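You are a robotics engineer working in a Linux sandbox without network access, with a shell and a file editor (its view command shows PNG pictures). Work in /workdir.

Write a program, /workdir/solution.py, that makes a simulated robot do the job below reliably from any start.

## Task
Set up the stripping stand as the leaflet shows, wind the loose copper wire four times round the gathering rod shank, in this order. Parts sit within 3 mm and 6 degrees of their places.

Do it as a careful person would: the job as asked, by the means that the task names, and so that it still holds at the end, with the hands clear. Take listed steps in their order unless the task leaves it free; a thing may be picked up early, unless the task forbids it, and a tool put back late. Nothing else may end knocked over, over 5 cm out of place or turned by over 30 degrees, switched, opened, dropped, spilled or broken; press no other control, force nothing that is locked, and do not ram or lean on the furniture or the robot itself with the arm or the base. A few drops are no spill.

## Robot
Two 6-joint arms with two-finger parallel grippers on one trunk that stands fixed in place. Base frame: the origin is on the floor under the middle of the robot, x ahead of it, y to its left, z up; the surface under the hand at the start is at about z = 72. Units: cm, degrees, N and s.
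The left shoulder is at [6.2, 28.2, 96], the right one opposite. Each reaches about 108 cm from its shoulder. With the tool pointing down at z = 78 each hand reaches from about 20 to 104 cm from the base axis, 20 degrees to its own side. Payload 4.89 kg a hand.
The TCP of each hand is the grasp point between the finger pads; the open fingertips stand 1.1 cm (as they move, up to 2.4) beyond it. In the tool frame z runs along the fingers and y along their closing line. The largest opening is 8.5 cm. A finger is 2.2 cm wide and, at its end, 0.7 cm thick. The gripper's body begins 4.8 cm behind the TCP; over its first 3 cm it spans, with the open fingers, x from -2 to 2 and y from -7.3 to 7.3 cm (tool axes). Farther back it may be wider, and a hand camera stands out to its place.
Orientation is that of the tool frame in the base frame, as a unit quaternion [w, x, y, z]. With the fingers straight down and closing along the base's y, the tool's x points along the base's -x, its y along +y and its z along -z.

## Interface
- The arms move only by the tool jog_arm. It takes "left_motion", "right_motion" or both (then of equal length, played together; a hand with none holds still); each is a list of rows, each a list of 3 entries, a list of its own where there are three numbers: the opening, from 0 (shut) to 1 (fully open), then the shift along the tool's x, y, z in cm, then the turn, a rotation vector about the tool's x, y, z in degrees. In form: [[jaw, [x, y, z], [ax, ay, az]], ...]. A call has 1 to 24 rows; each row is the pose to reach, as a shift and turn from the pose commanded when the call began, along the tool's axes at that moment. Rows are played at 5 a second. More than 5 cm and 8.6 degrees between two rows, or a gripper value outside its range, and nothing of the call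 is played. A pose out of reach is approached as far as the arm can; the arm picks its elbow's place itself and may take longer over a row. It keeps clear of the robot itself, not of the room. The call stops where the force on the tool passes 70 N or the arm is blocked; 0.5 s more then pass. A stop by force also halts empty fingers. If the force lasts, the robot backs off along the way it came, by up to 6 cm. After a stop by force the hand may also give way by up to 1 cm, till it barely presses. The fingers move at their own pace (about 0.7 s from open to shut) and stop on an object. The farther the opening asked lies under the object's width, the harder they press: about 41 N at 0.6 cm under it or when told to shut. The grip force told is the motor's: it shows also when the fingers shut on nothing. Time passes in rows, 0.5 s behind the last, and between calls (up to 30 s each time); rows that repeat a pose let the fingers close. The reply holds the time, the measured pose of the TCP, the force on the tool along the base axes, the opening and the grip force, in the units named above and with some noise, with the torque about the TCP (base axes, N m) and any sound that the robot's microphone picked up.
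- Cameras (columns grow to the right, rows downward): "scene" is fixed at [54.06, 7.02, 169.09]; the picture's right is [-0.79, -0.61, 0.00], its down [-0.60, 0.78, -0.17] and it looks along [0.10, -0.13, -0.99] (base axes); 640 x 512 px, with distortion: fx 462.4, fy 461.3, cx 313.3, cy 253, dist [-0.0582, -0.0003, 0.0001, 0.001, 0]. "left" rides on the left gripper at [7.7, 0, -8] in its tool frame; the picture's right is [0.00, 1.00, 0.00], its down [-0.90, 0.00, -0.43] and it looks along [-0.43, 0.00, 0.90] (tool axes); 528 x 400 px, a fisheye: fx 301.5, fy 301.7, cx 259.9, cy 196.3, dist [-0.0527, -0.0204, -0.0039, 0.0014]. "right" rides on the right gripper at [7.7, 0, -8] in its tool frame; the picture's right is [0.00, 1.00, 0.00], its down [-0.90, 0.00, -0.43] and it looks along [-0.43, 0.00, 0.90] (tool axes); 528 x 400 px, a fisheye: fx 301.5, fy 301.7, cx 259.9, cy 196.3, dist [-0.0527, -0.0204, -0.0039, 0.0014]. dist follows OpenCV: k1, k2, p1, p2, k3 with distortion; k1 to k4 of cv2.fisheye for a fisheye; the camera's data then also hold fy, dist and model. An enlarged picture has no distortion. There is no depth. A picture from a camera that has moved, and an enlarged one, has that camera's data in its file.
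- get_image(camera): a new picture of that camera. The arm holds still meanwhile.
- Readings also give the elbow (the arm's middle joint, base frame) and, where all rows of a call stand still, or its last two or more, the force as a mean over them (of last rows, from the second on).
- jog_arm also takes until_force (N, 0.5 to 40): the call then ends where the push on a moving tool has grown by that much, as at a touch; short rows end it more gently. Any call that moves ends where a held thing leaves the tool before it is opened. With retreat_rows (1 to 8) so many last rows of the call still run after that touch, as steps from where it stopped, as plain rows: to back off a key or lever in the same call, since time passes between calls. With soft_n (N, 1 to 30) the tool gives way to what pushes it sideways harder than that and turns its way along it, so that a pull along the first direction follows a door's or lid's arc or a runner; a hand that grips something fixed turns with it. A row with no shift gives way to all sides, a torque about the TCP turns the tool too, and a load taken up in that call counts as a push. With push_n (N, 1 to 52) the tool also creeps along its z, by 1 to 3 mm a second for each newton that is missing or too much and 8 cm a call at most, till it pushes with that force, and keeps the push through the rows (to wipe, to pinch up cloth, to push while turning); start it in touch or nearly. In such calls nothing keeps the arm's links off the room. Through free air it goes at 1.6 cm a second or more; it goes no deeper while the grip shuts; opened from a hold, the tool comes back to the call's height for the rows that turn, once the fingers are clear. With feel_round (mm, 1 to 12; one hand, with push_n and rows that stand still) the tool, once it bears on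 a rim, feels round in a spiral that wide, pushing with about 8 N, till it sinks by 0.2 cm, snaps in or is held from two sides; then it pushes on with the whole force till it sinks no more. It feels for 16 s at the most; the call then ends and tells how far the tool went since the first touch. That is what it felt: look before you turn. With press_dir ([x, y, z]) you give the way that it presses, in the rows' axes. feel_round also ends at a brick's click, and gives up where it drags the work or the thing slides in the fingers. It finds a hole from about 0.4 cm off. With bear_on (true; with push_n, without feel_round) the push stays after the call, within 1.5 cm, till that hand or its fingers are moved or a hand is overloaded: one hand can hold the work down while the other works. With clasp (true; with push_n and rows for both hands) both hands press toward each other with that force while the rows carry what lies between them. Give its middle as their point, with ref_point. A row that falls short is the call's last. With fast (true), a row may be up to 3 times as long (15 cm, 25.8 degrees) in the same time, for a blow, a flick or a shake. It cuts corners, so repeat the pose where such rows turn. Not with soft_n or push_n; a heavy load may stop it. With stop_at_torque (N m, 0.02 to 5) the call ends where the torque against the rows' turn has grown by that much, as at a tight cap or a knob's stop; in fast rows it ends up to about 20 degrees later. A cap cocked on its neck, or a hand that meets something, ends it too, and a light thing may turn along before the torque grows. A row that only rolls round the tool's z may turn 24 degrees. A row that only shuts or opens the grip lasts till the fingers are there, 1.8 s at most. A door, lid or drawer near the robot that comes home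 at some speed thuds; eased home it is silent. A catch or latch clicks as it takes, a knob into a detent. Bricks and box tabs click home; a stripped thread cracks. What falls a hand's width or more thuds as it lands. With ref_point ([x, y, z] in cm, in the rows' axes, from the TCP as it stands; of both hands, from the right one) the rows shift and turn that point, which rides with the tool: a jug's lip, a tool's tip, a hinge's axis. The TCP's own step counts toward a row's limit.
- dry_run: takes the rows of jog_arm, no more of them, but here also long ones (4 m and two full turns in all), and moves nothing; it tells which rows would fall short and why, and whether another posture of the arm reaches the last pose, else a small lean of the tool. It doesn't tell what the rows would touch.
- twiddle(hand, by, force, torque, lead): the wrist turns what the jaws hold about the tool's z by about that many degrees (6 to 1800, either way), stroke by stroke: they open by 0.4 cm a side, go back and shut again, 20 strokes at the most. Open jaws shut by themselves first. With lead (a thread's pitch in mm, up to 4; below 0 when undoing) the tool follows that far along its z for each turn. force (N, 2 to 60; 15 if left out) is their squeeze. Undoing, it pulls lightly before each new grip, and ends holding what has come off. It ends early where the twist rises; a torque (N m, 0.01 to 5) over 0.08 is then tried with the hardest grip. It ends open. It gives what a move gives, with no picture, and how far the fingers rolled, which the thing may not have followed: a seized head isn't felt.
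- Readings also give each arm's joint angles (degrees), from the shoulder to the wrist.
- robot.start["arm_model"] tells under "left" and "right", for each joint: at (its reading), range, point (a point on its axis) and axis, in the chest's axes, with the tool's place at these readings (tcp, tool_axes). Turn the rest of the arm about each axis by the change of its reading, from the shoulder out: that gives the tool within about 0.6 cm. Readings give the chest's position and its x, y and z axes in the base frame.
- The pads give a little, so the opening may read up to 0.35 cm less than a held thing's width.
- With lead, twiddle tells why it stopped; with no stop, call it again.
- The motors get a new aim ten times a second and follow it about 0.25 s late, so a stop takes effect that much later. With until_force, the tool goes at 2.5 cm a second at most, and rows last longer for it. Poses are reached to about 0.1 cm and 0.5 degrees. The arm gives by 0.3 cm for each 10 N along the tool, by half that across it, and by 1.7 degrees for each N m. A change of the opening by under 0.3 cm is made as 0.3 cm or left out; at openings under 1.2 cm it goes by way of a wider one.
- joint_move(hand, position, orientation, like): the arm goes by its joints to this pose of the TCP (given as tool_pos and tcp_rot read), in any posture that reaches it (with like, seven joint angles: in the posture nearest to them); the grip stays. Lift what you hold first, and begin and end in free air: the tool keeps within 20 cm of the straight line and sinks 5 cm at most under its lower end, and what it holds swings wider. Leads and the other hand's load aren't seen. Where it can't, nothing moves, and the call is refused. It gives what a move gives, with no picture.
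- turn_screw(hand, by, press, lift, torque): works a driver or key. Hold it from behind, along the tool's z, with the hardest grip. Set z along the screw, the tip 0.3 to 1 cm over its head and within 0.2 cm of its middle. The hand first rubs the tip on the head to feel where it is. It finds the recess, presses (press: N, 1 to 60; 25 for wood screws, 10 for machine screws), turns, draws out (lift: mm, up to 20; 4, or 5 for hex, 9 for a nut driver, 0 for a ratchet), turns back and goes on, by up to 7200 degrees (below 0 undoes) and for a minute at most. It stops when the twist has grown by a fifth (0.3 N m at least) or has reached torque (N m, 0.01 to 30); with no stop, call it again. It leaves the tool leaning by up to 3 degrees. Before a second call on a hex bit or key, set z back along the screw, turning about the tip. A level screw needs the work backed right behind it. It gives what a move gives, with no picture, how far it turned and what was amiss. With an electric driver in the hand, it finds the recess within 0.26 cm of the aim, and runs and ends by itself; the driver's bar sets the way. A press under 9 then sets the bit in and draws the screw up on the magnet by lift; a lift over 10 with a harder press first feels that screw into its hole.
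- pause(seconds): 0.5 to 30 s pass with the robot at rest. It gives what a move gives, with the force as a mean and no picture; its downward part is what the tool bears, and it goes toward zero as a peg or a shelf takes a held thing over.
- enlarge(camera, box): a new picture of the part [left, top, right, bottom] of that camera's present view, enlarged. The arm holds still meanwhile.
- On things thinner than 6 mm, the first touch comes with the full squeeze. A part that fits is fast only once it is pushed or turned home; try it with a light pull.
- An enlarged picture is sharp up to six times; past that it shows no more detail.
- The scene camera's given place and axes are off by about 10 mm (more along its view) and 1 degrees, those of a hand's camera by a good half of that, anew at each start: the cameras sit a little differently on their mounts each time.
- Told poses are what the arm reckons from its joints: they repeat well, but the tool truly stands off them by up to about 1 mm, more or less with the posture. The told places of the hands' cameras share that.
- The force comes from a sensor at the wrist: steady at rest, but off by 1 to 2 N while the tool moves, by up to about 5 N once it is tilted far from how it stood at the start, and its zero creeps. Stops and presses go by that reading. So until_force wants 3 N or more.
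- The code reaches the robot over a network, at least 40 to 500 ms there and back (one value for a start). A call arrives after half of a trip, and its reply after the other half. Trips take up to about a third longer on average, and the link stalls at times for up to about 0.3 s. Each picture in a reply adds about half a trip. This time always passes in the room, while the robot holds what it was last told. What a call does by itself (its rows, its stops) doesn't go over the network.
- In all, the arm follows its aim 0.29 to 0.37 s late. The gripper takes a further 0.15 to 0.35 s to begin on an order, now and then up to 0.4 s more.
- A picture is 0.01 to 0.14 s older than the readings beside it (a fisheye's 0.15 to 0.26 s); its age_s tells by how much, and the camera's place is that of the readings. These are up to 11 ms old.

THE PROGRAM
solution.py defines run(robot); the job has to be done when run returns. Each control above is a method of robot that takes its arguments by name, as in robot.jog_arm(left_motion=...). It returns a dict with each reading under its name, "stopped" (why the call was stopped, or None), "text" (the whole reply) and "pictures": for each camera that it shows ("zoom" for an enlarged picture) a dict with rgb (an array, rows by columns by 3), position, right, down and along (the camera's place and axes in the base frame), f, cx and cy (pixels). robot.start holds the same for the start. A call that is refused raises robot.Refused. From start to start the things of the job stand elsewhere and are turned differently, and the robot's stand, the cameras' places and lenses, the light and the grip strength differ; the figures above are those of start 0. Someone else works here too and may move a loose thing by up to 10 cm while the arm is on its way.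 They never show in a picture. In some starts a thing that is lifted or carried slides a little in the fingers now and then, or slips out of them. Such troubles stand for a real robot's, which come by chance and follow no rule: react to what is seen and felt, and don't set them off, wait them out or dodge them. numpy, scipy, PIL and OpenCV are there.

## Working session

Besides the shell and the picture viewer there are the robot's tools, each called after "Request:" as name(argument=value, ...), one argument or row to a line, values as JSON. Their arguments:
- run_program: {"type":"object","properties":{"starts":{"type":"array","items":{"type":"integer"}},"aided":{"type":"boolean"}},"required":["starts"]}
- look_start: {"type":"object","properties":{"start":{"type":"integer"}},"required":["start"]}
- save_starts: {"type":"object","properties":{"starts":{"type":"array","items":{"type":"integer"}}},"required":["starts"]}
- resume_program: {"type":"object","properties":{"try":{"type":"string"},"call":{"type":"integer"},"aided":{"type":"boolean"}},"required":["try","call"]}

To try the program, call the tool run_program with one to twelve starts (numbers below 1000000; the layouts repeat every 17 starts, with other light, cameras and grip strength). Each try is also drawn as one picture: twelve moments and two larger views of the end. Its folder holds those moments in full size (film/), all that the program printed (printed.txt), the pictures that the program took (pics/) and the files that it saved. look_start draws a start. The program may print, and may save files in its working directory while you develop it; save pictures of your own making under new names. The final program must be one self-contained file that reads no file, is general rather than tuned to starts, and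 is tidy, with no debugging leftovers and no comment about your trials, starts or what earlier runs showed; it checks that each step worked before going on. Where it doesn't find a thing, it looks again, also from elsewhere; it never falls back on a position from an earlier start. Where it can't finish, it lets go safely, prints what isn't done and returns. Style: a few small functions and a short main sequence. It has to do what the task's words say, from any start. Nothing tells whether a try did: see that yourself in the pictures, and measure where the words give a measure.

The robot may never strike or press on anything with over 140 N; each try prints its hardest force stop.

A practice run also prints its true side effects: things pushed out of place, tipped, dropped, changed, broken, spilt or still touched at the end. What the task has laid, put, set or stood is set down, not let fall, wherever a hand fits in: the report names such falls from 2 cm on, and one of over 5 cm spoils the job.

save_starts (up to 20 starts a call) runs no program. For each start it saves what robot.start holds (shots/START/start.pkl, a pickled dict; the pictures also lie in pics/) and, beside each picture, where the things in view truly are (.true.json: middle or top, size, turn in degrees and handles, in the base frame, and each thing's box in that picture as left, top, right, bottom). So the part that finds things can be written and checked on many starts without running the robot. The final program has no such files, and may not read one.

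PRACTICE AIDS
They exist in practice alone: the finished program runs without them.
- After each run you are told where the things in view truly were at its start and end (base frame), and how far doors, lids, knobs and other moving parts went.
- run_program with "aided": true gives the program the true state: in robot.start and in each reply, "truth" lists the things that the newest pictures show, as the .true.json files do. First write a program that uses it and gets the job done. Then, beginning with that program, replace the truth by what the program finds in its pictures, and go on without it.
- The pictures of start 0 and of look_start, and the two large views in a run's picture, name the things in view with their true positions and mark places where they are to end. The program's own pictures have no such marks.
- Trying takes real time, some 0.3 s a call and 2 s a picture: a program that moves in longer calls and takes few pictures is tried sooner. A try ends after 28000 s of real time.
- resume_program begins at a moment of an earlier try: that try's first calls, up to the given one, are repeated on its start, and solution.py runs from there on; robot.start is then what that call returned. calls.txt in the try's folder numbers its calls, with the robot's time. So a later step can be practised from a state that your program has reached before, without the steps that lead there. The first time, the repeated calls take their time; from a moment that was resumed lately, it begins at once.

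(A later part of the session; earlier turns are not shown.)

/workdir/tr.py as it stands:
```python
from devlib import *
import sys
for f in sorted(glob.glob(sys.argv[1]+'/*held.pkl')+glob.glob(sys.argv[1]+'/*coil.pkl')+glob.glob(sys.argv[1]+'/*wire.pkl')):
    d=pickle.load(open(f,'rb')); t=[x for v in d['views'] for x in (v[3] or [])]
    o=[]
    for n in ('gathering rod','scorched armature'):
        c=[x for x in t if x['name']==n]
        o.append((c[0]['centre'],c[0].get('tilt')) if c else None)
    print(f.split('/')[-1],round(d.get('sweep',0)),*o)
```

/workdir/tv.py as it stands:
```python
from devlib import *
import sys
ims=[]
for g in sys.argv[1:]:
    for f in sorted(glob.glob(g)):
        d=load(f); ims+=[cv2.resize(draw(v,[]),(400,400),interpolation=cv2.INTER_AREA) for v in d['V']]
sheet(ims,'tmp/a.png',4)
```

Request:
run_program(
  starts=[53,54,56,57,58,60,61,62,65,67],
  aided=true,
)

```text
start 53: the program ran to its end; ended at 640 s after 241 calls; force stops 0; side effects: none; picture: runs/033_start53/film.png
truly, at the start (base frame, cm): stand fork middle [84.4, -24.7, 77.2], turned -95.0 degrees; stand fork middle [84.0, -29.7, 77.2], turned -95.0 degrees; gathering rod middle [87.3, 14.4, 80.5], turned -124.0 degrees; scorched armature middle [64.5, 16.3, 73.8], turned -102.0 degrees; loose copper wire middle [62.8, 17.4, 73.4]; gathering rod shank top [87.3, 14.4, 80.5], turned -104.0 degrees; slotted block middle [84.2, -27.2, 73.1], turned -95.0 degrees; rod block middle [87.3, 14.4, 73.4], turned -124.0 degrees
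truly, at the end (base frame, cm): stand fork middle [77.3, 0.8, 77.0], turned -90.0 degrees; stand fork middle [77.3, -10.9, 77.0], turned -90.0 degrees; gathering rod middle [68.8, -4.0, 80.5], turned -141.0 degrees; scorched armature middle [77.3, -4.5, 79.6], turned -90.0 degrees; loose copper wire middle [74.4, -4.2, 80.7]; gathering rod shank top [68.8, -4.0, 80.5], turned 90.0 degrees
[153|351] * seen 0.09,0.01 0.03,0.03 0.01,0.03 -0.06,0.01 true -0.01,0.09 -0.11,-0.01
[153|351] * trace29 len 18.25 sweep -21..-278 tip [ 1.   7.  -2.9]
[158|377] * drawn start -266 loose 9.5 -> [-266.5   16.6] [0.4, -1.8, -1.6]
[200|535] * seen 0.12,0.05 0.03,-0.13 0.38,0.08 0.11,-0.31 true 0.29,0.19 0.19,-0.31
[230|603] * seen 0.08,-0.00 0.04,0.02 0.04,-0.02 -0.04,-0.08 true -0.01,0.09 -0.01,-0.01
[230|603] * trace38 len 6.75 sweep -1544..-1553 tip [-0.7 -1.7  6.7]
The stand is set up and the wire is wound.
[241|640] end real 787s pictures 78

start 54: the program ran to its end; ended at 733 s after 237 calls; force stops 0; side effects: none; picture: runs/033_start54/film.png
truly, at the start (base frame, cm): stand fork middle [80.0, -14.1, 77.2], turned -106.0 degrees; stand fork middle [78.7, -18.9, 77.2], turned -106.0 degrees; gathering rod middle [82.1, 26.4, 80.5], turned -122.0 degrees; scorched armature middle [61.7, 23.1, 73.8], turned -179.0 degrees; loose copper wire middle [62.4, 25.0, 73.4]; gathering rod shank top [82.1, 26.4, 80.5], turned -117.0 degrees; rod block middle [82.1, 26.4, 73.4], turned -122.0 degrees
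truly, at the end (base frame, cm): stand fork middle [72.3, -0.9, 77.0], turned -90.0 degrees; stand fork middle [72.3, 10.8, 77.0], turned -90.0 degrees; gathering rod middle [63.8, 6.0, 80.6], turned -139.0 degrees; scorched armature middle [72.3, 5.5, 79.6], turned -90.0 degrees; loose copper wire middle [69.4, 5.8, 80.7]; gathering rod shank top [63.8, 6.0, 80.6], turned 0.0 degrees
[149|411] * seen 0.08,-0.01 0.07,0.01 -0.00,0.04 -0.11,-0.06 true -0.01,0.03 -0.11,-0.07
[149|411] * trace27 len 18.25 sweep -22..-279 tip [ 1.   6.8 -2.8]
[156|445] * drawn start -266 loose 9.5 -> [-265.8   16.6] [0.2, -0.8, -0.4]
[197|614] * seen 0.06,0.13 0.08,-0.11 0.34,0.03 0.07,-0.24 true 0.29,0.03 0.09,-0.27
[226|691] * seen 0.07,-0.05 0.04,0.05 0.00,0.04 -0.05,0.02 true -0.01,0.03 -0.01,0.03
[226|691] * trace36 len 7.0 sweep -1537..-1546 tip [-0.4 -1.4  6.8]
The stand is set up and the wire is wound.
[237|733] end real 859s pictures 76

start 56: the program ran to its end; ended at 897 s after 318 calls; force stops 0; side effects: none; picture: runs/033_start56/film.png
truly, at the start (base frame, cm): stand fork middle [85.5, -19.1, 77.2], turned -87.0 degrees; stand fork middle [85.7, -24.1, 77.2], turned -87.0 degrees; gathering rod middle [83.8, 24.7, 80.5], turned -76.0 degrees; scorched armature middle [90.9, 6.4, 73.8], turned -138.0 degrees; loose copper wire middle [90.1, 8.3, 73.4]; gathering rod shank top [83.8, 24.7, 80.5], turned 0.0 degrees; rod block middle [83.8, 24.7, 73.4], turned -76.0 degrees
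truly, at the end (base frame, cm): stand fork middle [77.3, 5.8, 77.0], turned -90.0 degrees; stand fork middle [77.3, -5.8, 77.0], turned -90.0 degrees; gathering rod middle [68.9, 1.0, 80.6], turned -93.0 degrees; scorched armature middle [77.3, 0.5, 79.6], turned -90.0 degrees; loose copper wire middle [74.5, 0.8, 80.7]; gathering rod shank top [68.9, 1.0, 80.6], turned 8.0 degrees
[143|375] * seen 0.12,-0.06 0.07,-0.02 -0.03,0.00 -0.12,-0.16 true 0.02,-0.00 0.01,-0.27
[173|450] * seen 0.13,-0.06 0.12,-0.02 -0.03,0.02 0.06,-0.06 true 0.02,-0.00 0.11,-0.17
[173|450] * trace26 len 18.25 sweep -21..-280 tip [ 1.2  6.8 -2.8]
[178|477] * drawn start -270 loose 9.7 -> [-269.6   16.6] [-0.1, -1.6, -0.2]
[220|646] * seen 0.08,0.14 0.05,-0.12 0.22,0.23 -0.01,-0.31 true 0.22,0.20 0.11,-0.37
[249|718] * seen 0.14,-0.07 0.07,0.02 0.24,-0.00 -0.09,-0.05 true 0.32,-0.00 0.01,-0.07
[278|788] * seen 0.14,-0.06 0.08,0.03 0.23,0.01 -0.13,-0.06 true 0.32,-0.10 0.01,-0.07
[307|857] * seen 0.14,-0.08 0.09,0.03 0.13,0.06 -0.11,-0.05 true 0.12,-0.00 0.01,-0.07
[307|857] * trace37 len 5.5 sweep -1559..-1559 tip [-1.  -1.9  6.2]
The stand is set up and the wire is wound.
[318|897] end real 985s pictures 101

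start 57: the program ran to its end; ended at 1154 s after 417 calls; force stops 0; side effects: none; picture: runs/033_start57/film.png
truly, at the start (base frame, cm): stand fork middle [59.1, -19.2, 77.2], turned -58.0 degrees; stand fork middle [61.7, -23.4, 77.2], turned -58.0 degrees; gathering rod middle [83.2, 17.9, 80.5], turned -80.0 degrees; scorched armature middle [67.5, 17.2, 73.8], turned 21.0 degrees; loose copper wire middle [67.5, 17.5, 73.9]; gathering rod shank top [83.2, 17.9, 80.5], turned -76.0 degrees; slotted block middle [60.4, -21.3, 73.1], turned -58.0 degrees; rod block middle [83.2, 17.9, 73.4], turned -80.0 degrees
truly, at the end (base frame, cm): stand fork middle [77.3, 5.8, 77.0], turned -90.0 degrees; stand fork middle [77.3, -5.9, 77.0], turned -90.0 degrees; gathering rod middle [68.8, 1.0, 80.5], turned -126.0 degrees; scorched armature middle [77.3, 0.5, 79.6], turned -90.0 degrees; loose copper wire middle [50.1, 5.4, 77.7]; gathering rod shank top [68.8, 1.0, 80.5], turned 91.0 degrees; slotted block middle [60.4, -21.3, 73.1], turned -58.0 degrees
[143|378] * seen 0.03,-0.07 0.12,-0.05 0.01,0.02 0.07,0.06 true -0.03,0.01 0.07,-0.02
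[143|378] * trace25 len 15.5 sweep -29..39 tip [ 7.8  6.3 -0.6]
[150|411] * drawn start 50 loose 3.6 -> [200.   14.3] [1.4, 0.4, -0.1]
[190|560] * seen 0.08,0.07 0.04,-0.02 0.20,-0.27 -0.15,-0.16 true 0.17,-0.29 -0.13,-0.22
[220|634] * seen 0.07,-0.02 0.02,-0.01 -0.31,-0.09 -0.15,-0.16! true -0.33,-0.19 -4.23,-1.32
Trouble: a part has left its seat.
[277|785] * seen 0.08,-0.04 0.05,-0.00 -0.29,-0.11 -0.14,-0.12 true -0.33,-0.19 -0.13,-0.12
[307|859] * seen 0.10,-0.01 0.03,-0.05 -0.28,-0.11 -0.15,-0.15 true -0.33,-0.19 -0.13,-0.22
[337|934] * seen 0.11,-0.08 0.09,0.02 -0.29,-0.10 -0.07,-0.03 true -0.33,-0.19 -0.03,-0.02
[366|1004] * seen 0.09,-0.08 0.10,0.02 0.02,-0.01 -0.04,-0.02 true -0.03,0.01 -0.03,-0.02
[406|1113] * trace42 len 54.75 sweep 1525..1612 tip [-22.8   3.2  -7.6]
The stand is set up and the wire is wound.
[417|1154] end real 1178s pictures 135

start 58: the program ran to its end; ended at 676 s after 233 calls; force stops 0; side effects: none; picture: runs/033_start58/film.png
truly, at the start (base frame, cm): stand fork middle [90.2, -19.3, 77.2], turned -125.0 degrees; stand fork middle [87.4, -23.4, 77.2], turned -125.0 degrees; gathering rod middle [94.4, 17.6, 80.5], turned -108.0 degrees; scorched armature middle [72.9, 25.2, 73.8], turned -119.0 degrees; loose copper wire middle [71.6, 26.7, 73.4]; gathering rod shank top [94.4, 17.6, 80.5], turned 180.0 degrees
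truly, at the end (base frame, cm): stand fork middle [82.3, -5.8, 77.0], turned -90.0 degrees; stand fork middle [82.3, 5.9, 77.0], turned -90.0 degrees; gathering rod middle [73.8, 1.0, 80.5], turned -120.0 degrees; scorched armature middle [82.2, 0.4, 79.6], turned -90.0 degrees; loose copper wire middle [79.4, 0.8, 80.7]; gathering rod shank top [73.8, 1.0, 80.5], turned 90.0 degrees
[144|368] * seen 0.09,0.05 0.05,0.05 0.02,-0.00 -0.09,-0.07 true 0.09,-0.01 0.09,-0.18
[144|368] * trace25 len 18.0 sweep -22..-278 tip [ 1.   6.8 -2.8]
[150|396] * drawn start -265 loose 9.2 -> [-265.4   16.6] [-0.6, -1.2, 0.4]
[192|564] * seen 0.06,0.04 0.09,-0.14 0.31,0.24 0.12,-0.32 true 0.39,0.19 0.29,-0.38
[222|637] * seen 0.09,0.02 0.07,0.06 0.04,-0.01 -0.07,-0.05 true 0.09,-0.01 -0.01,-0.18
[222|637] * trace34 len 6.75 sweep -1552..-1553 tip [-0.6 -1.4  6.8]
The stand is set up and the wire is wound.
[233|676] end real 810s pictures 74

start 60: the program ran to its end; ended at 809 s after 271 calls; force stops 0; side effects: none; picture: runs/033_start60/film.png
truly, at the start (base frame, cm): stand fork middle [79.1, -27.7, 77.2], turned -121.0 degrees; stand fork middle [76.5, -31.9, 77.2], turned -121.0 degrees; gathering rod middle [87.9, 21.2, 80.5], turned -105.0 degrees; scorched armature middle [75.3, 10.4, 73.8], turned -158.0 degrees; loose copper wire middle [75.2, 12.4, 73.4]; gathering rod shank top [87.9, 21.2, 80.5], turned -99.0 degrees; slotted block middle [77.8, -29.8, 73.1], turned -121.0 degrees; rod block middle [87.9, 21.2, 73.4], turned -105.0 degrees
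truly, at the end (base frame, cm): stand fork middle [82.3, 0.8, 77.0], turned -90.0 degrees; stand fork middle [82.3, -10.9, 77.0], turned -90.0 degrees; gathering rod middle [73.9, -4.0, 80.6], turned -119.0 degrees; scorched armature middle [82.3, -4.5, 79.6], turned -90.0 degrees; loose copper wire middle [79.5, -4.2, 80.7]; gathering rod shank top [73.9, -4.0, 80.6], turned 5.0 degrees; slotted block middle [77.7, -29.9, 73.1], turned -121.0 degrees
Trouble: the armature lay awkwardly and had to be moved first.
Trouble: the armature lay awkwardly and had to be moved first.
[183|509] * seen -0.03,0.01 0.05,-0.04 -0.01,0.04 0.02,-0.09 true 0.04,0.01 0.04,-0.13
[183|509] * trace29 len 18.0 sweep -19..-281 tip [ 1.4  7.1 -2.5]
[188|535] * drawn start -273 loose 9.7 -> [-272.9   16.5] [0.1, -3.2, 0.1]
[230|698] * seen 0.04,0.14 0.00,-0.14 0.31,0.18 -0.00,-0.25 true 0.34,0.11 0.04,-0.33
[260|771] * seen -0.03,-0.03 0.03,-0.01 0.09,0.01 0.01,-0.05 true 0.14,0.01 0.04,-0.03
[260|771] * trace38 len 6.25 sweep -1539..-1552 tip [-0.7 -1.6  6.6]
The stand is set up and the wire is wound.
[271|809] end real 942s pictures 86

start 61: the program ran to its end; ended at 657 s after 231 calls; force stops 0; side effects: none; picture: runs/033_start61/film.png
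truly, at the start (base frame, cm): stand fork middle [75.4, -25.8, 77.2], turned -126.0 degrees; stand fork middle [72.4, -29.8, 77.2], turned -126.0 degrees; gathering rod middle [78.2, 12.6, 80.5], turned -81.0 degrees; scorched armature middle [61.4, 16.4, 73.8], turned 170.0 degrees; loose copper wire middle [62.4, 18.1, 73.4]; gathering rod shank top [78.2, 12.6, 80.5], turned 0.0 degrees; rod block middle [78.2, 12.6, 73.4], turned -81.0 degrees; slotted block middle [73.9, -27.8, 73.1], turned -126.0 degrees; leaflet middle [96.3, 8.6, 85.3], turned -93.0 degrees
truly, at the end (base frame, cm): stand fork middle [72.3, 0.8, 77.0], turned -90.0 degrees; stand fork middle [72.3, -10.8, 77.0], turned -90.0 degrees; gathering rod middle [63.9, -4.0, 80.6], turned -94.0 degrees; scorched armature middle [72.4, -4.6, 79.6], turned -90.0 degrees; loose copper wire middle [69.7, -4.2, 80.6]; gathering rod shank top [63.9, -4.0, 80.6], turned 7.0 degrees; slotted block middle [73.9, -27.8, 73.1], turned -126.0 degrees
[144|360] * seen 0.10,-0.02 0.08,0.01 -0.01,0.04 -0.06,-0.07 true -0.06,0.00 -0.06,-0.18
[144|360] * trace25 len 18.25 sweep -21..-279 tip [ 1.1  6.9 -2.4]
[149|386] * drawn start -274 loose 10.9 -> [-274.3   16.4] [0.1, -2.2, -0.8]
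[191|549] * seen 0.06,0.13 0.07,-0.10 0.21,0.27 0.04,-0.30 true 0.14,0.30 0.04,-0.38
[220|618] * seen 0.10,-0.05 0.08,0.02 0.13,0.01 0.04,-0.08 true 0.04,0.00 0.04,-0.18
[220|618] * trace34 len 5.0 sweep -1555..-1567 tip [-1.4 -1.9  5.8]
The stand is set up and the wire is wound.
[231|657] end real 798s pictures 74

start 62: the program ran to its end; ended at 1260 s after 479 calls; force stops 0; side effects: none; picture: runs/033_start62/film.png
truly, at the start (base frame, cm): stand fork middle [75.4, -22.7, 77.2], turned -101.0 degrees; stand fork middle [74.5, -27.6, 77.2], turned -101.0 degrees; gathering rod middle [95.1, 20.4, 80.5], turned -88.0 degrees; scorched armature middle [74.5, 11.9, 73.8], turned 48.0 degrees; loose copper wire middle [72.4, 10.3, 73.6]; gathering rod shank top [95.1, 20.4, 80.5], turned -88.0 degrees; slotted block middle [75.0, -25.2, 73.1], turned -101.0 degrees
truly, at the end (base frame, cm): stand fork middle [87.3, 0.8, 77.0], turned -90.0 degrees; stand fork middle [87.3, -10.9, 77.0], turned -91.0 degrees; gathering rod middle [78.8, -4.1, 80.6], turned -81.0 degrees; scorched armature middle [87.2, -4.5, 79.6], turned -90.0 degrees; loose copper wire middle [83.5, -3.1, 80.0]; gathering rod shank top [78.8, -4.1, 80.6], turned -85.0 degrees; slotted block middle [75.1, -25.3, 73.1], turned -102.0 degrees
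[146|362] * seen 0.07,-0.03 0.10,-0.01 0.02,0.04 0.05,0.04 true -0.00,0.06 0.10,-0.02
[171|430] * trace25 len 17.75 sweep 22..52 tip [ 8.8 11.5 -1.4]
[179|463] * drawn start 58 loose 9.9 -> [200.   14.1] [0.9, 0.7, -1.1]
[219|599] * seen 0.14,0.06 0.10,-0.12 0.30,-0.03 -0.18,-0.27 true 0.30,-0.04 -0.10,-0.32
[251|676] * seen 0.08,-0.05 0.14,-0.01 0.33,0.01 -0.07,0.22 true 0.30,0.06 -0.00,0.18
[283|753] * seen 0.08,-0.11 0.17,-0.01 0.23,-0.04 -0.03,0.05 true 0.20,-0.04 -0.00,-0.02
[313|824] * seen 0.11,-0.06 0.14,-0.04 0.04,-0.01 -0.07,0.07 true -0.00,-0.04 -0.10,-0.02
Trouble: the wire's free end was not found.
[344|907] * seen 0.09,-0.05 0.12,-0.05 0.04,-0.02 -0.06,0.05 true -0.00,-0.04 -0.10,-0.02
Trouble: the wire's free end was not found.
[375|991] * seen 0.09,-0.06 0.15,-0.03 0.04,-0.02 -0.07,0.05 true -0.00,-0.04 -0.10,-0.02
[375|991] * trace37 len 1.0 sweep 1463..1474 tip [1.4 0.9 4.8]
[382|1020] * drawn start 1473 loose -0.7 -> [1472.7    4.3] [-0.1, 0.6, 0.0]
[406|1075] * seen 0.09,-0.04 0.16,-0.03 0.33,-0.05 -0.13,-0.13 true 0.40,-0.04 -0.10,-0.22
[438|1151] * seen 0.04,-0.03 0.13,-0.03 0.25,-0.29 -0.12,0.05 true 0.20,-0.24 -0.10,-0.02
[468|1222] * seen 0.01,-0.05 0.13,-0.02 0.03,-0.03 -0.16,0.01 true -0.00,-0.04 -0.10,-0.02
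[468|1222] * trace40 len 4.0 sweep 1514..1538 tip [-0.6  4.3  5. ]
The stand is set up and the wire is wound.
[479|1260] end real 1245s pictures 149

start 65: the program ran to its end; ended at 756 s after 234 calls; force stops 0; side effects: none; picture: runs/033_start65/film.png
truly, at the start (base frame, cm): stand fork middle [74.7, -28.2, 77.2], turned -63.0 degrees; stand fork middle [77.0, -32.6, 77.2], turned -63.0 degrees; gathering rod middle [90.8, 8.7, 80.5], turned -129.0 degrees; scorched armature middle [64.5, 12.1, 73.8], turned -115.0 degrees; loose copper wire middle [63.1, 13.5, 73.4]; gathering rod shank top [90.8, 8.7, 80.5], turned -135.0 degrees; slotted block middle [75.9, -30.4, 73.1], turned -63.0 degrees
truly, at the end (base frame, cm): stand fork middle [77.3, 0.8, 77.0], turned -90.0 degrees; stand fork middle [77.3, -10.8, 77.0], turned -90.0 degrees; gathering rod middle [68.9, -4.1, 80.6], turned -140.0 degrees; scorched armature middle [77.3, -4.5, 79.6], turned -89.0 degrees; loose copper wire middle [74.5, -4.2, 80.7]; gathering rod shank top [68.9, -4.1, 80.6], turned -9.0 degrees; slotted block middle [75.9, -30.4, 73.1], turned -63.0 degrees
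[146|421] * seen 0.03,0.01 0.11,0.02 0.01,0.03 -0.07,0.02 true -0.02,0.06 -0.12,-0.05
[146|421] * trace27 len 18.0 sweep -22..-278 tip [ 1.   6.9 -2.9]
[151|450] * drawn start -267 loose 9.8 -> [-267.4   16.6] [-0.4, -1.7, 0.2]
[193|630] * seen 0.03,0.11 0.09,-0.13 0.36,0.06 -0.01,-0.31 true 0.28,0.16 -0.02,-0.35
[223|713] * seen 0.08,-0.03 0.09,0.07 0.09,-0.05 -0.07,-0.02 true 0.08,-0.04 -0.02,-0.05
[223|713] * trace36 len 6.25 sweep -1545..-1553 tip [-0.7 -1.6  6.5]
The stand is set up and the wire is wound.
[234|756] end real 865s pictures 76

start 67: the program ran to its end; ended at 637 s after 236 calls; force stops 0; side effects: none; picture: runs/033_start67/film.png
truly, at the start (base frame, cm): stand fork middle [69.5, -21.4, 77.2], turned -106.0 degrees; stand fork middle [68.2, -26.3, 77.2], turned -106.0 degrees; gathering rod middle [87.2, 13.0, 80.5], turned -82.0 degrees; scorched armature middle [76.6, 19.2, 73.8], turned -87.0 degrees; loose copper wire middle [74.6, 19.8, 73.4]; gathering rod shank top [87.2, 13.0, 80.5], turned -86.0 degrees; slotted block middle [68.8, -23.8, 73.1], turned -106.0 degrees; rod block middle [87.2, 13.0, 73.4], turned -82.0 degrees
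truly, at the end (base frame, cm): stand fork middle [82.3, 0.8, 77.0], turned -90.0 degrees; stand fork middle [82.3, -10.9, 77.0], turned -90.0 degrees; gathering rod middle [73.8, -4.0, 80.6], turned -92.0 degrees; scorched armature middle [82.3, -4.6, 79.6], turned -90.0 degrees; loose copper wire middle [79.5, -4.2, 80.7]; gathering rod shank top [73.8, -4.0, 80.6], turned 1.0 degrees; slotted block middle [68.9, -23.9, 73.1], turned -108.0 degrees
[148|348] * seen 0.07,-0.02 0.14,-0.04 0.02,-0.01 -0.05,0.04 true 0.06,-0.05 0.06,-0.00
[148|348] * trace27 len 18.0 sweep -21..-279 tip [ 1.1  6.9 -2.9]
[153|372] * drawn start -275 loose 10.7 -> [-274.7   16.5] [-0.4, -2.0, -0.2]
[195|531] * seen 0.09,0.11 0.10,-0.17 0.32,0.10 -0.04,-0.31 true 0.36,0.15 0.06,-0.30
[225|600] * seen 0.12,-0.05 0.10,0.02 0.01,0.02 -0.06,-0.04 true 0.06,0.05 0.06,-0.10
[225|600] * trace36 len 5.75 sweep -1555..-1561 tip [-1.4 -2.2  5.9]
The stand is set up and the wire is wound.
[236|637] end real 778s pictures 76
```

```bash
cd /workdir && grep -A140 -m1 '===== wind' runs/033_start57/log.txt | cut -c1-170 | grep -v "fit[0-9]* \|seen" | head -70; python3 tr.py runs/033_start57; python3 tv.py 'runs/033_start57/*coil.pkl' 'runs/033_start62/*coil.pkl' 'runs/033_start53/*coil.pkl'
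```

```text
[123|329] ===== wind
[143|378] * trace25 len 15.5 sweep -29..39 tip [ 7.8  6.3 -0.6]
[145|396]   feel right short 0.04 [-1.1, 0.7, 0.2] 1.96
[146|397]   pinch right 5.5 from tip, yaw 51 lean [-20.   8.   0.]
[150|411]   feel right short 2.82 [1.4, 0.4, -0.1] 0.0
[150|411] * drawn start 50 loose 3.6 -> [200.   14.3] [1.4, 0.4, -0.1]
[151|419]   feel right short 0.03 [0.4, 0.8, 0.2] 0.0
[152|419]   held True 120 [ -0.  -13.7   4.8] [-0.  0.  0.] [0.4, 0.8, 0.2]
[154|438]   feel right short 0.03 [0.9, -0.4, -0.5] 0.0
[155|438]   held True 300 [ 0.  12.   4.8] [ 0.  0. -0.] [0.9, -0.4, -0.5]
[157|455]   feel right short 0.04 [0.4, -0.1, -0.1] 0.0
[158|455]   held True 480 [ -0.1 -10.4   4.8] [-0.  0.  0.] [0.4, -0.1, -0.1]
[160|469]   feel right short 0.07 [0.7, -0.5, -0.8] 0.0
[161|469]   held True 660 [0.1 8.7 4.7] [-0.  0.  0.] [0.7, -0.5, -0.8]
[162|481]   feel right short 0.11 [-0.1, 0.3, -0.1] 0.0
[163|481]   held True 840 [-0.1 -7.   4.7] [ 0.  0. -0.] [-0.1, 0.3, -0.1]
[164|491]   feel right short 0.06 [0.8, 0.2, -0.2] 0.0
[165|491]   held True 1020 [0.1 5.5 4.8] [-0. -0.  0.] [0.8, 0.2, -0.2]
[166|498]   feel right short 0.05 [0.1, 0.0, 0.2] 0.0
[167|503]   feel right short 0.06 [1.6, 0.0, -0.1] 0.0
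[168|506]   feel right short 0.01 [0.6, 1.6, 0.0] 0.0
[190|560] plan right w 3.6 pick yaw 90 lean [ 1. -1.  0.] place yaw 90 lean [-0. 12.  0.] 0.0s
[195|575]   feel right short 0.19 [0.7, -0.5, 4.8] 5.6
[198|581]   feel right short 0.64 [-0.9, -0.2, -1.4] 3.28
[230|658] search33 armature 0.56 [73.1  -0.87 76.66] z [ 0.79 -0.61 -0.01] err [-0.   -0.07  0.06] true yaw -37.0 tilt 67
[230|658] ===== seat armature
[236|679] search34 armature 0.53 [73.26 -0.76 76.66] z [ 0.76 -0.65 -0.  ] err [0.16 0.04 0.06] true yaw -37.0 tilt 67
[236|679] plan right w 3.6 pick yaw 139 lean [ 4.  5. -0.] place yaw 90 lean [ 6. -0.  0.] 0.0s
[241|697]   feel right short 0.09 [0.0, 0.5, 0.2] 5.6
[249|716]   feel right short 1.36 [0.3, 0.8, -3.1] 3.28
[257|736] ===== wind
[277|785] plan right w 3.6 pick yaw 89 lean [ 0.  0. -0.] place yaw 90 lean [-0. 12.  0.] 0.0s
[282|800]   feel right short 0.04 [0.3, 0.4, -0.5] 5.6
[285|806]   feel right short 0.50 [-0.3, -0.2, -2.1] 3.28
[307|859] plan right w 3.6 pick yaw 89 lean [ 0. -0.  0.] place yaw 90 lean [-0. 12.  0.] 0.0s
[312|875]   feel right short 0.10 [0.2, 0.2, -0.1] 5.6
[315|880]   feel right short 0.53 [-0.1, -0.4, -2.1] 3.28
[337|934] plan left w 1.0 pick yaw -29 lean [ 1. -3.  0.] place yaw -30 lean [-0. -0.  0.] 0.0s
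[342|950]   feel left short 0.09 [0.2, 0.7, -0.7] 2.09
[345|957]   feel left short 0.44 [0.3, 0.6, -0.3] 0.99
[406|1113] * trace42 len 54.75 sweep 1525..1612 tip [-22.8   3.2  -7.6]
[417|1154] end real 1178s pictures 135
f025_wire.pkl 0 ([68.8, 1.0, 80.6], 0) ([77.4, 0.5, 79.6], 36)
f026_held.pkl 120 ([68.7, 0.6, 80.6], 3) ([77.2, 0.3, 79.6], 18)
f027_held.pkl 300 ([69.1, 1.2, 80.6], 3) ([77.1, 0.4, 79.6], 18)
f028_held.pkl 480 ([69.2, 1.0, 80.6], 3) ([77.2, 0.3, 79.6], 18)
f029_held.pkl 660 ([69.1, 1.3, 80.6], 3) ([77.2, 0.3, 79.6], 17)
f030_held.pkl 840 ([69.1, 1.2, 80.6], 3) ([77.2, 0.3, 79.6], 18)
f031_held.pkl 1020 ([68.9, 1.4, 80.6], 3) ([77.2, 0.3, 79.6], 18)
f042_wire.pkl 1485 ([68.8, 1.0, 80.5], 0) ([77.3, 0.5, 79.6], 96)
f043_coil.pkl 0 ([68.8, 1.0, 80.5], 0) ([77.3, 0.5, 79.6], 96)
```

View /workdir/tmp/a.png

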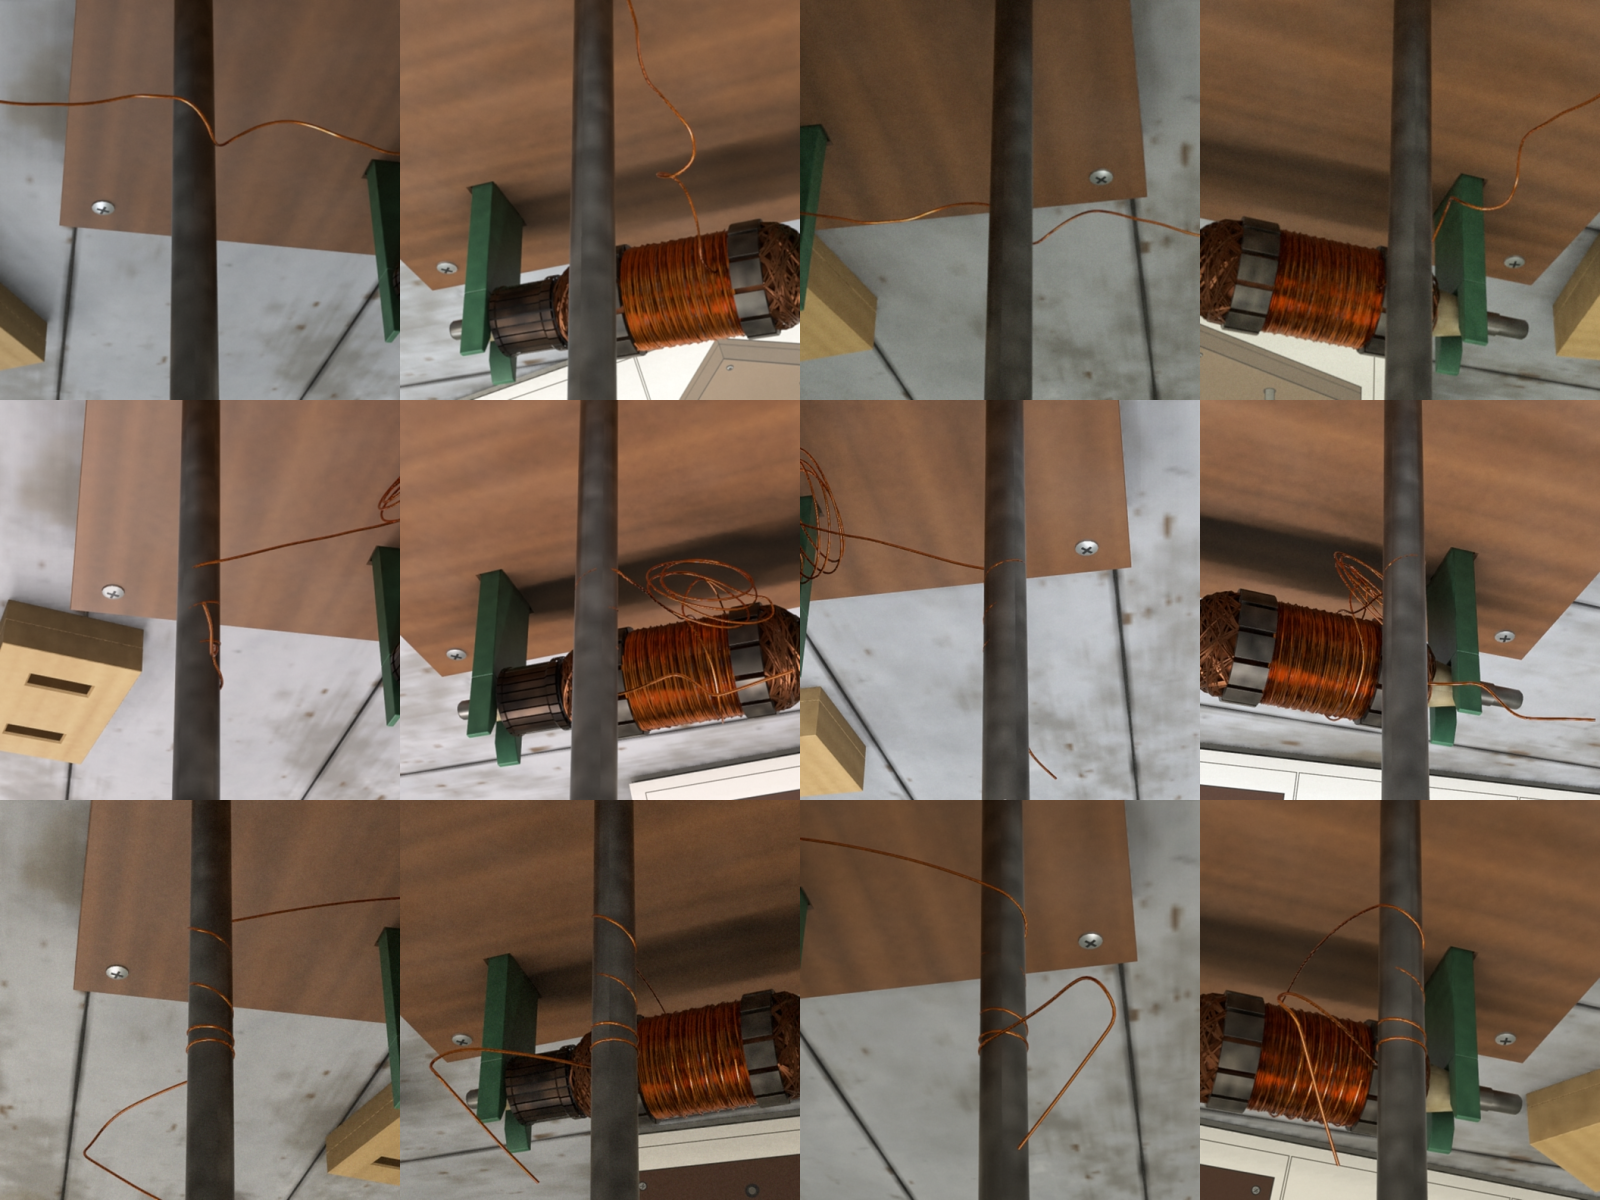

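View /workdir/runs/033_start57/film.png

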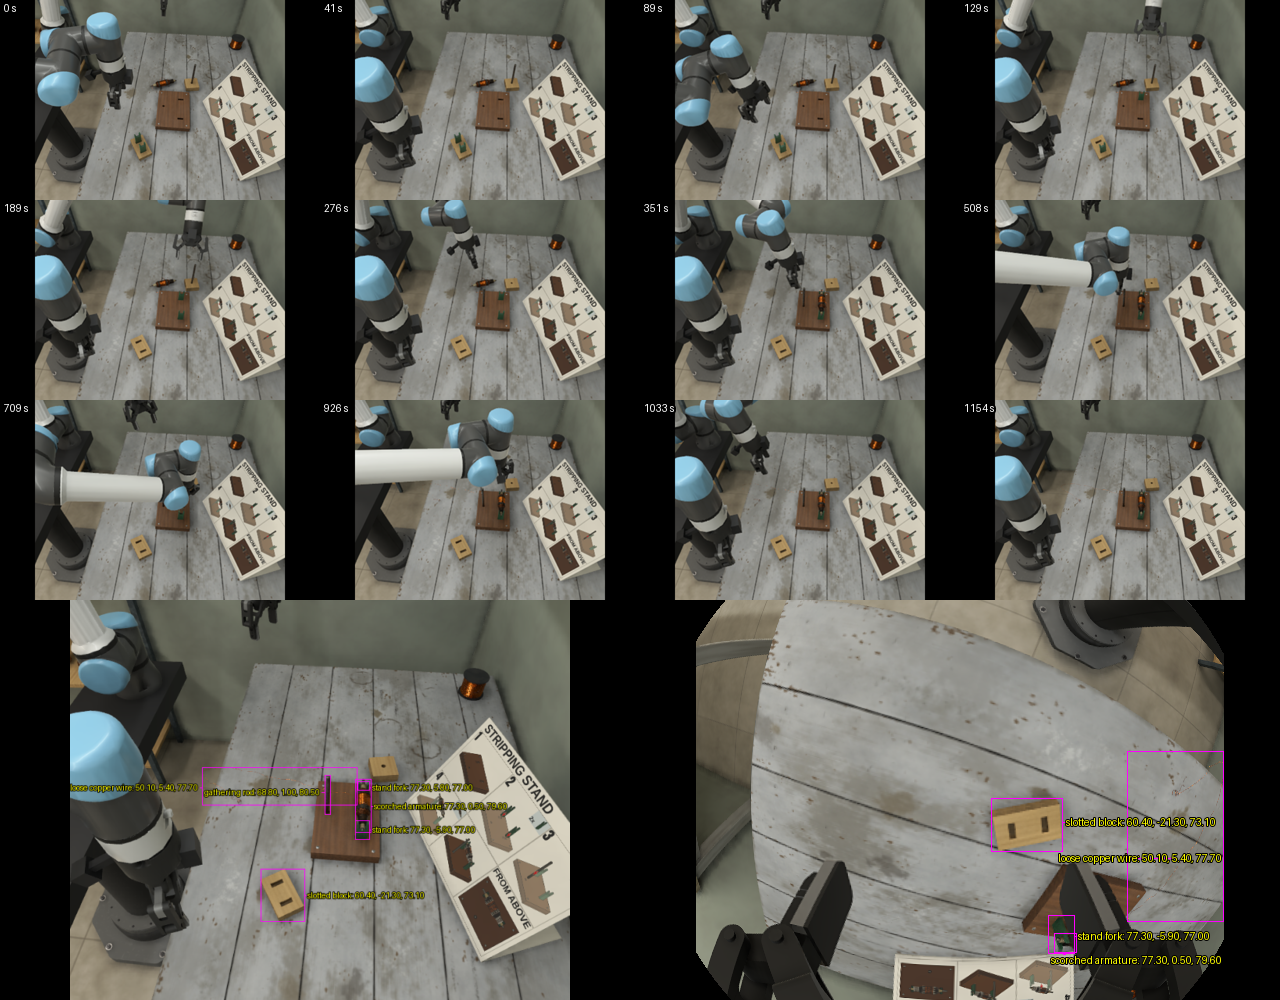

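```bash
cd /workdir && ls runs/033_start57/pics | grep png | sed -n '55,100p' | tr '\n' ' '; sed -n '165,222p' runs/033_start57/calls.txt | cut -c1-110
```

```text
202_zoom.png 211_zoom.png 213_zoom.png 215_zoom.png 218_zoom.png 222_zoom.png 224_zoom.png 226_zoom.png 229_zoom.png 233_zoom.png 243_zoom.png 246_zoom.png 248_zoom.png 251_zoom.png 254_zoom.png 256_zoom.png 258_zoom.png 262_zoom.png 265_zoom.png 267_zoom.png 270_zoom.png 272_zoom.png 276_zoom.png 279_zoom.png 282_zoom.png 290_zoom.png 291_zoom.png 298_zoom.png 301_zoom.png 304_zoom.png 307_zoom.png 309_zoom.png 312_zoom.png 315_zoom.png 317_zoom.png 319_zoom.png 322_zoom.png 326_zoom.png 336_zoom.png 338_zoom.png 340_zoom.png 343_zoom.png 347_zoom.png 349_zoom.png 351_zoom.png 354_zoom.png 165 491.1 s enlarge
166 498.4 s jog_arm
167 503.2 s jog_arm
168 505.9 s jog_arm
169 507.9 s jog_arm
170 509.8 s jog_arm
171 513.8 s jog_arm
172 517.7 s jog_arm
173 518.0 s enlarge
174 521.9 s jog_arm
175 522.2 s enlarge
176 525.9 s jog_arm
177 526.1 s enlarge
178 531.6 s jog_arm
179 533.8 s jog_arm
180 534.0 s enlarge
181 538.4 s jog_arm
182 543.5 s jog_arm
183 543.8 s enlarge
184 547.7 s jog_arm
185 548.0 s enlarge
186 551.7 s jog_arm
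187 551.9 s enlarge
188 557.5 s jog_arm
189 559.6 s jog_arm
190 559.9 s enlarge
191 567.2 s jog_arm
192 568.8 s jog_arm
193 569.0 s enlarge
194 571.0 s jog_arm
195 575.0 s jog_arm
196 577.2 s jog_arm
197 579.5 s jog_arm
198 581.2 s jog_arm
199 582.8 s jog_arm
200 584.8 s jog_arm
201 589.5 s jog_arm
202 593.5 s jog_arm
203 593.8 s enlarge
204 597.7 s jog_arm
205 597.9 s enlarge
206 601.6 s jog_arm
207 601.9 s enlarge
208 607.4 s jog_arm
209 609.3 s jog_arm
210 609.6 s enlarge
211 613.9 s jog_arm
212 618.5 s jog_arm
213 618.8 s enlarge
214 622.6 s jog_arm
215 622.9 s enlarge
216 626.6 s jog_arm
217 626.9 s enlarge
218 632.4 s jog_arm
219 634.5 s jog_arm
220 634.8 s enlarge
221 641.0 s jog_arm
222 643.8 s jog_arm
```

```bash
cd /workdir && cat > tp.py <<'E'
# tp.py rundir call call ... : sheet of the program's pictures at those calls (or a-b ranges); 'last' = last 8
import sys,glob,re,cv2,numpy as np
d=sys.argv[1]
calls=[int(l.split()[0]) for l in open(d+'/calls.txt') if 'enlarge' in l]
pics=sorted(glob.glob(d+'/pics/*_zoom.png'),key=lambda f:int(re.findall(r'(\d+)_zoom',f)[0]))
print(len(calls),len(pics))
want=[]
for a in sys.argv[2:]:
    if a=='last': want+=calls[-8:]
    else:
        lo,hi=map(int,(a.split('-')*2)[:2]); want+=[c for c in calls if lo<=c<=hi]
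ims=[]
for c in want:
    im=cv2.resize(cv2.imread(pics[calls.index(c)]),(500,500),interpolation=cv2.INTER_AREA); cv2.putText(im,str(c),(5,20),0,.7,(0,255,255),2); ims.append(im)
n=3; ims+=[0*ims[0]]*(-len(ims)%n)
cv2.imwrite('tmp/a.png',np.vstack([np.hstack(ims[i:i+n]) for i in range(0,len(ims),n)]))
E
python3 tp.py runs/033_start57 177 187 193 205 213 217
```

```text
135 135
```

View /workdir/tmp/a.png

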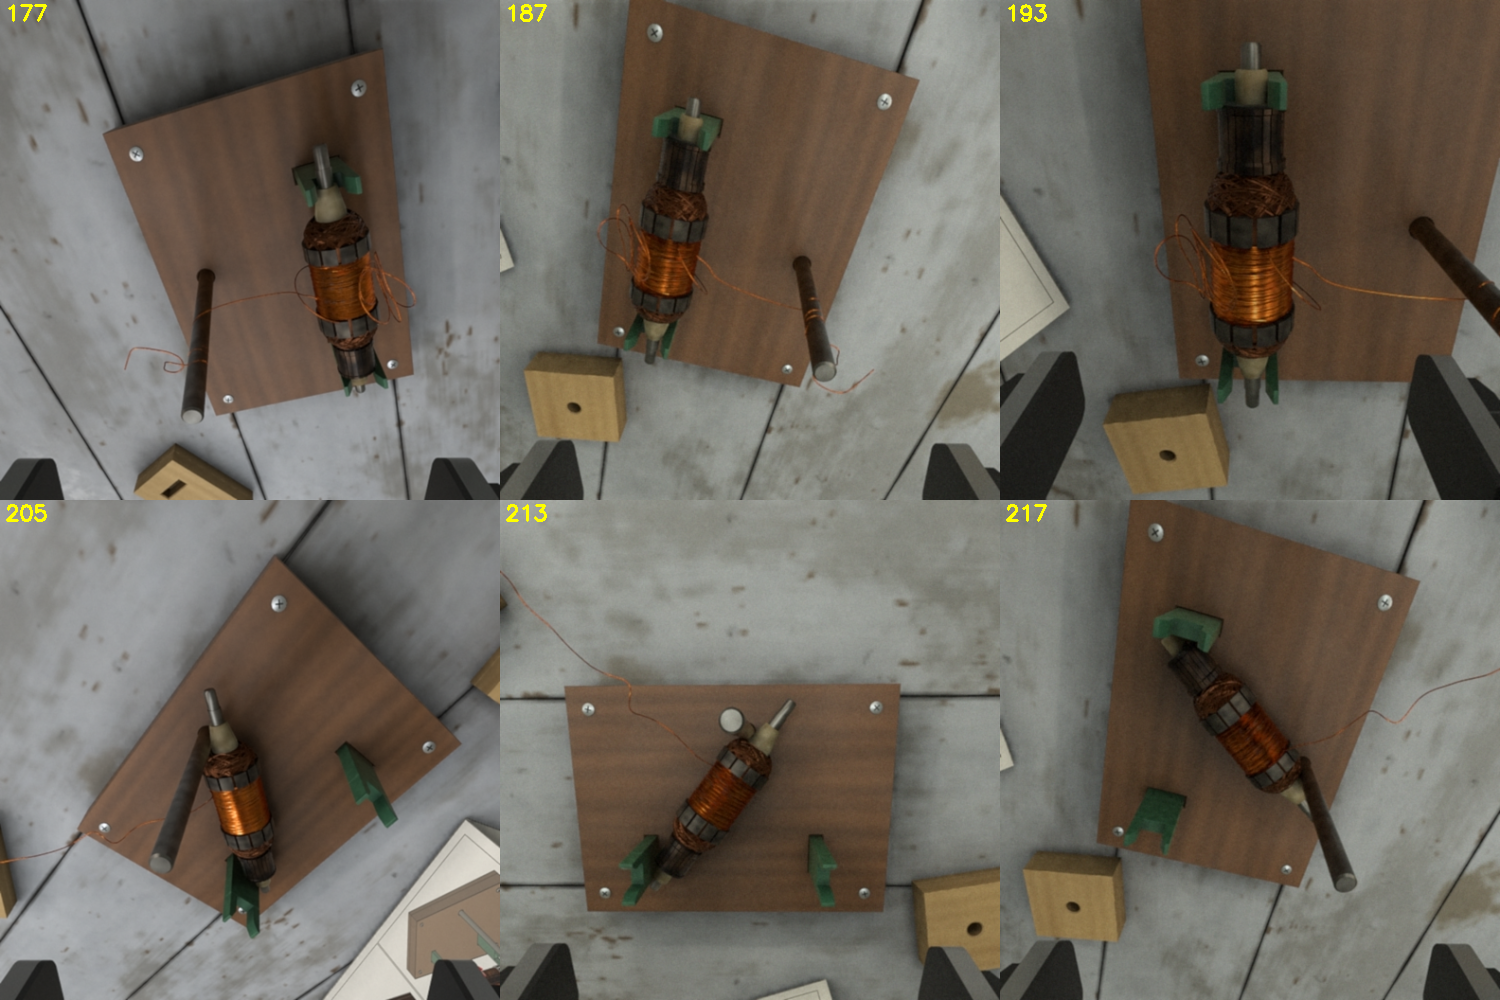

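```bash
cd /workdir; grep -A140 -m1 '===== wind' runs/033_start62/log.txt | cut -c1-170 | grep -v "fit[0-9]* \|seen" | head -50; python3 tp.py runs/033_start62 155 165 202 206 212 216
```

```text
[125|311] ===== wind
[171|430] * trace25 len 17.75 sweep 22..52 tip [ 8.8 11.5 -1.4]
[174|450]   feel left short 0.05 [-0.5, 1.0, -0.6] 2.01
[175|451]   pinch left 2.0 from tip, yaw -1 lean [-0.  8.  0.]
[179|463]   feel left short 3.07 [0.9, 0.7, -1.1] 0.0
[179|463] * drawn start 58 loose 9.9 -> [200.   14.1] [0.9, 0.7, -1.1]
[180|470]   feel left short 0.01 [-0.3, 1.3, -0.5] 0.0
[181|470]   held True 120 [  0.1 -13.5   4.8] [-6. -7.  0.] [-0.3, 1.3, -0.5]
[183|488]   feel left short 0.09 [0.5, -0.1, -0.8] 0.0
[184|488]   held True 300 [ 0.  11.8  4.7] [ 0. -0.  0.] [0.5, -0.1, -0.8]
[186|503]   feel left short 0.01 [-0.5, 1.2, -0.7] 0.0
[187|503]   held True 480 [  0.  -10.1   4.8] [-3. -4.  0.] [-0.5, 1.2, -0.7]
[189|517]   feel left short 0.05 [0.4, -0.1, -0.4] 0.0
[190|517]   held True 660 [-0.   8.5  4.8] [ 0. -0.  0.] [0.4, -0.1, -0.4]
[191|528]   feel left short 0.08 [-1.1, 0.9, -0.8] 0.0
[192|528]   held True 840 [-0.  -6.8  4.8] [-0. -1.  0.] [-1.1, 0.9, -0.8]
[193|537]   feel left short 0.12 [0.2, 0.8, -1.0] 0.0
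[194|537]   held True 1020 [0.  5.1 4.8] [-0. -0.  0.] [0.2, 0.8, -1.0]
[195|544]   feel left short 0.11 [-0.9, 0.6, -0.9] 0.0
[196|548]   feel left short 0.09 [1.5, 0.7, -0.9] 0.0
[197|550]   feel left short 0.12 [3.0, 3.0, -1.8] 0.0
[219|599] plan right w 3.6 pick yaw 90 lean [30.  0. -0.] place yaw 87 lean [30. 11. -0.] 0.0s
[224|614]   feel right short 0.09 [-0.4, -0.1, 1.2] 5.64
[227|620]   feel right short 0.59 [-0.9, -0.4, 0.3] 3.56
[251|676] plan right w 3.6 pick yaw 89 lean [30. -1.  0.] place yaw 87 lean [30. 11. -0.] 0.0s
[256|691]   feel right short 0.10 [-0.5, -0.4, 0.9] 5.61
[259|697]   feel right short 0.51 [0.4, -1.0, -2.5] 3.56
[283|753] plan right w 1.0 pick yaw 14 lean [-0.  2.  0.] place yaw 15 lean [ 0.  0. -0.] 0.0s
[287|764]   feel right short 0.04 [0.3, 0.6, -0.1] 2.17
[290|770]   feel right short 0.53 [0.4, 0.2, 0.5] 0.99
[323|855] ===== wind
[354|940] ===== wind
[375|991] * trace37 len 1.0 sweep 1463..1474 tip [1.4 0.9 4.8]
[379|1013]   feel left short 0.04 [-2.6, -0.3, 0.5] 1.95
[380|1015]   pinch left 0.5 from tip, yaw 61 lean [-39.  21.   0.]
[382|1020]   feel left short 0.83 [-0.1, 0.6, 0.0] 0.0
[382|1020] * drawn start 1473 loose -0.7 -> [1472.7    4.3] [-0.1, 0.6, 0.0]
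[383|1022]   feel left short 0.08 [2.2, 0.4, -0.7] 0.0
[384|1026]   feel left short 0.04 [1.2, 2.7, 0.0] 0.0
[406|1075] plan right w 3.6 pick yaw 90 lean [31.  0. -0.] place yaw 87 lean [30. 11. -0.] 0.0s
[411|1090]   feel right short 0.10 [-0.7, -0.1, 0.4] 5.64
[414|1095]   feel right short 0.54 [0.3, 0.2, -0.2] 3.56
[438|1151] plan right w 1.0 pick yaw 16 lean [ 2.  2. -0.] place yaw 15 lean [ 0.  0. -0.] 0.0s
[442|1162]   feel right short 0.03 [0.5, 0.3, -0.2] 2.08
[445|1168]   feel right short 0.50 [0.2, 0.4, 0.5] 0.99
[468|1222] * trace40 len 4.0 sweep 1514..1538 tip [-0.6  4.3  5. ]
[479|1260] end real 1245s pictures 149
149 149
```

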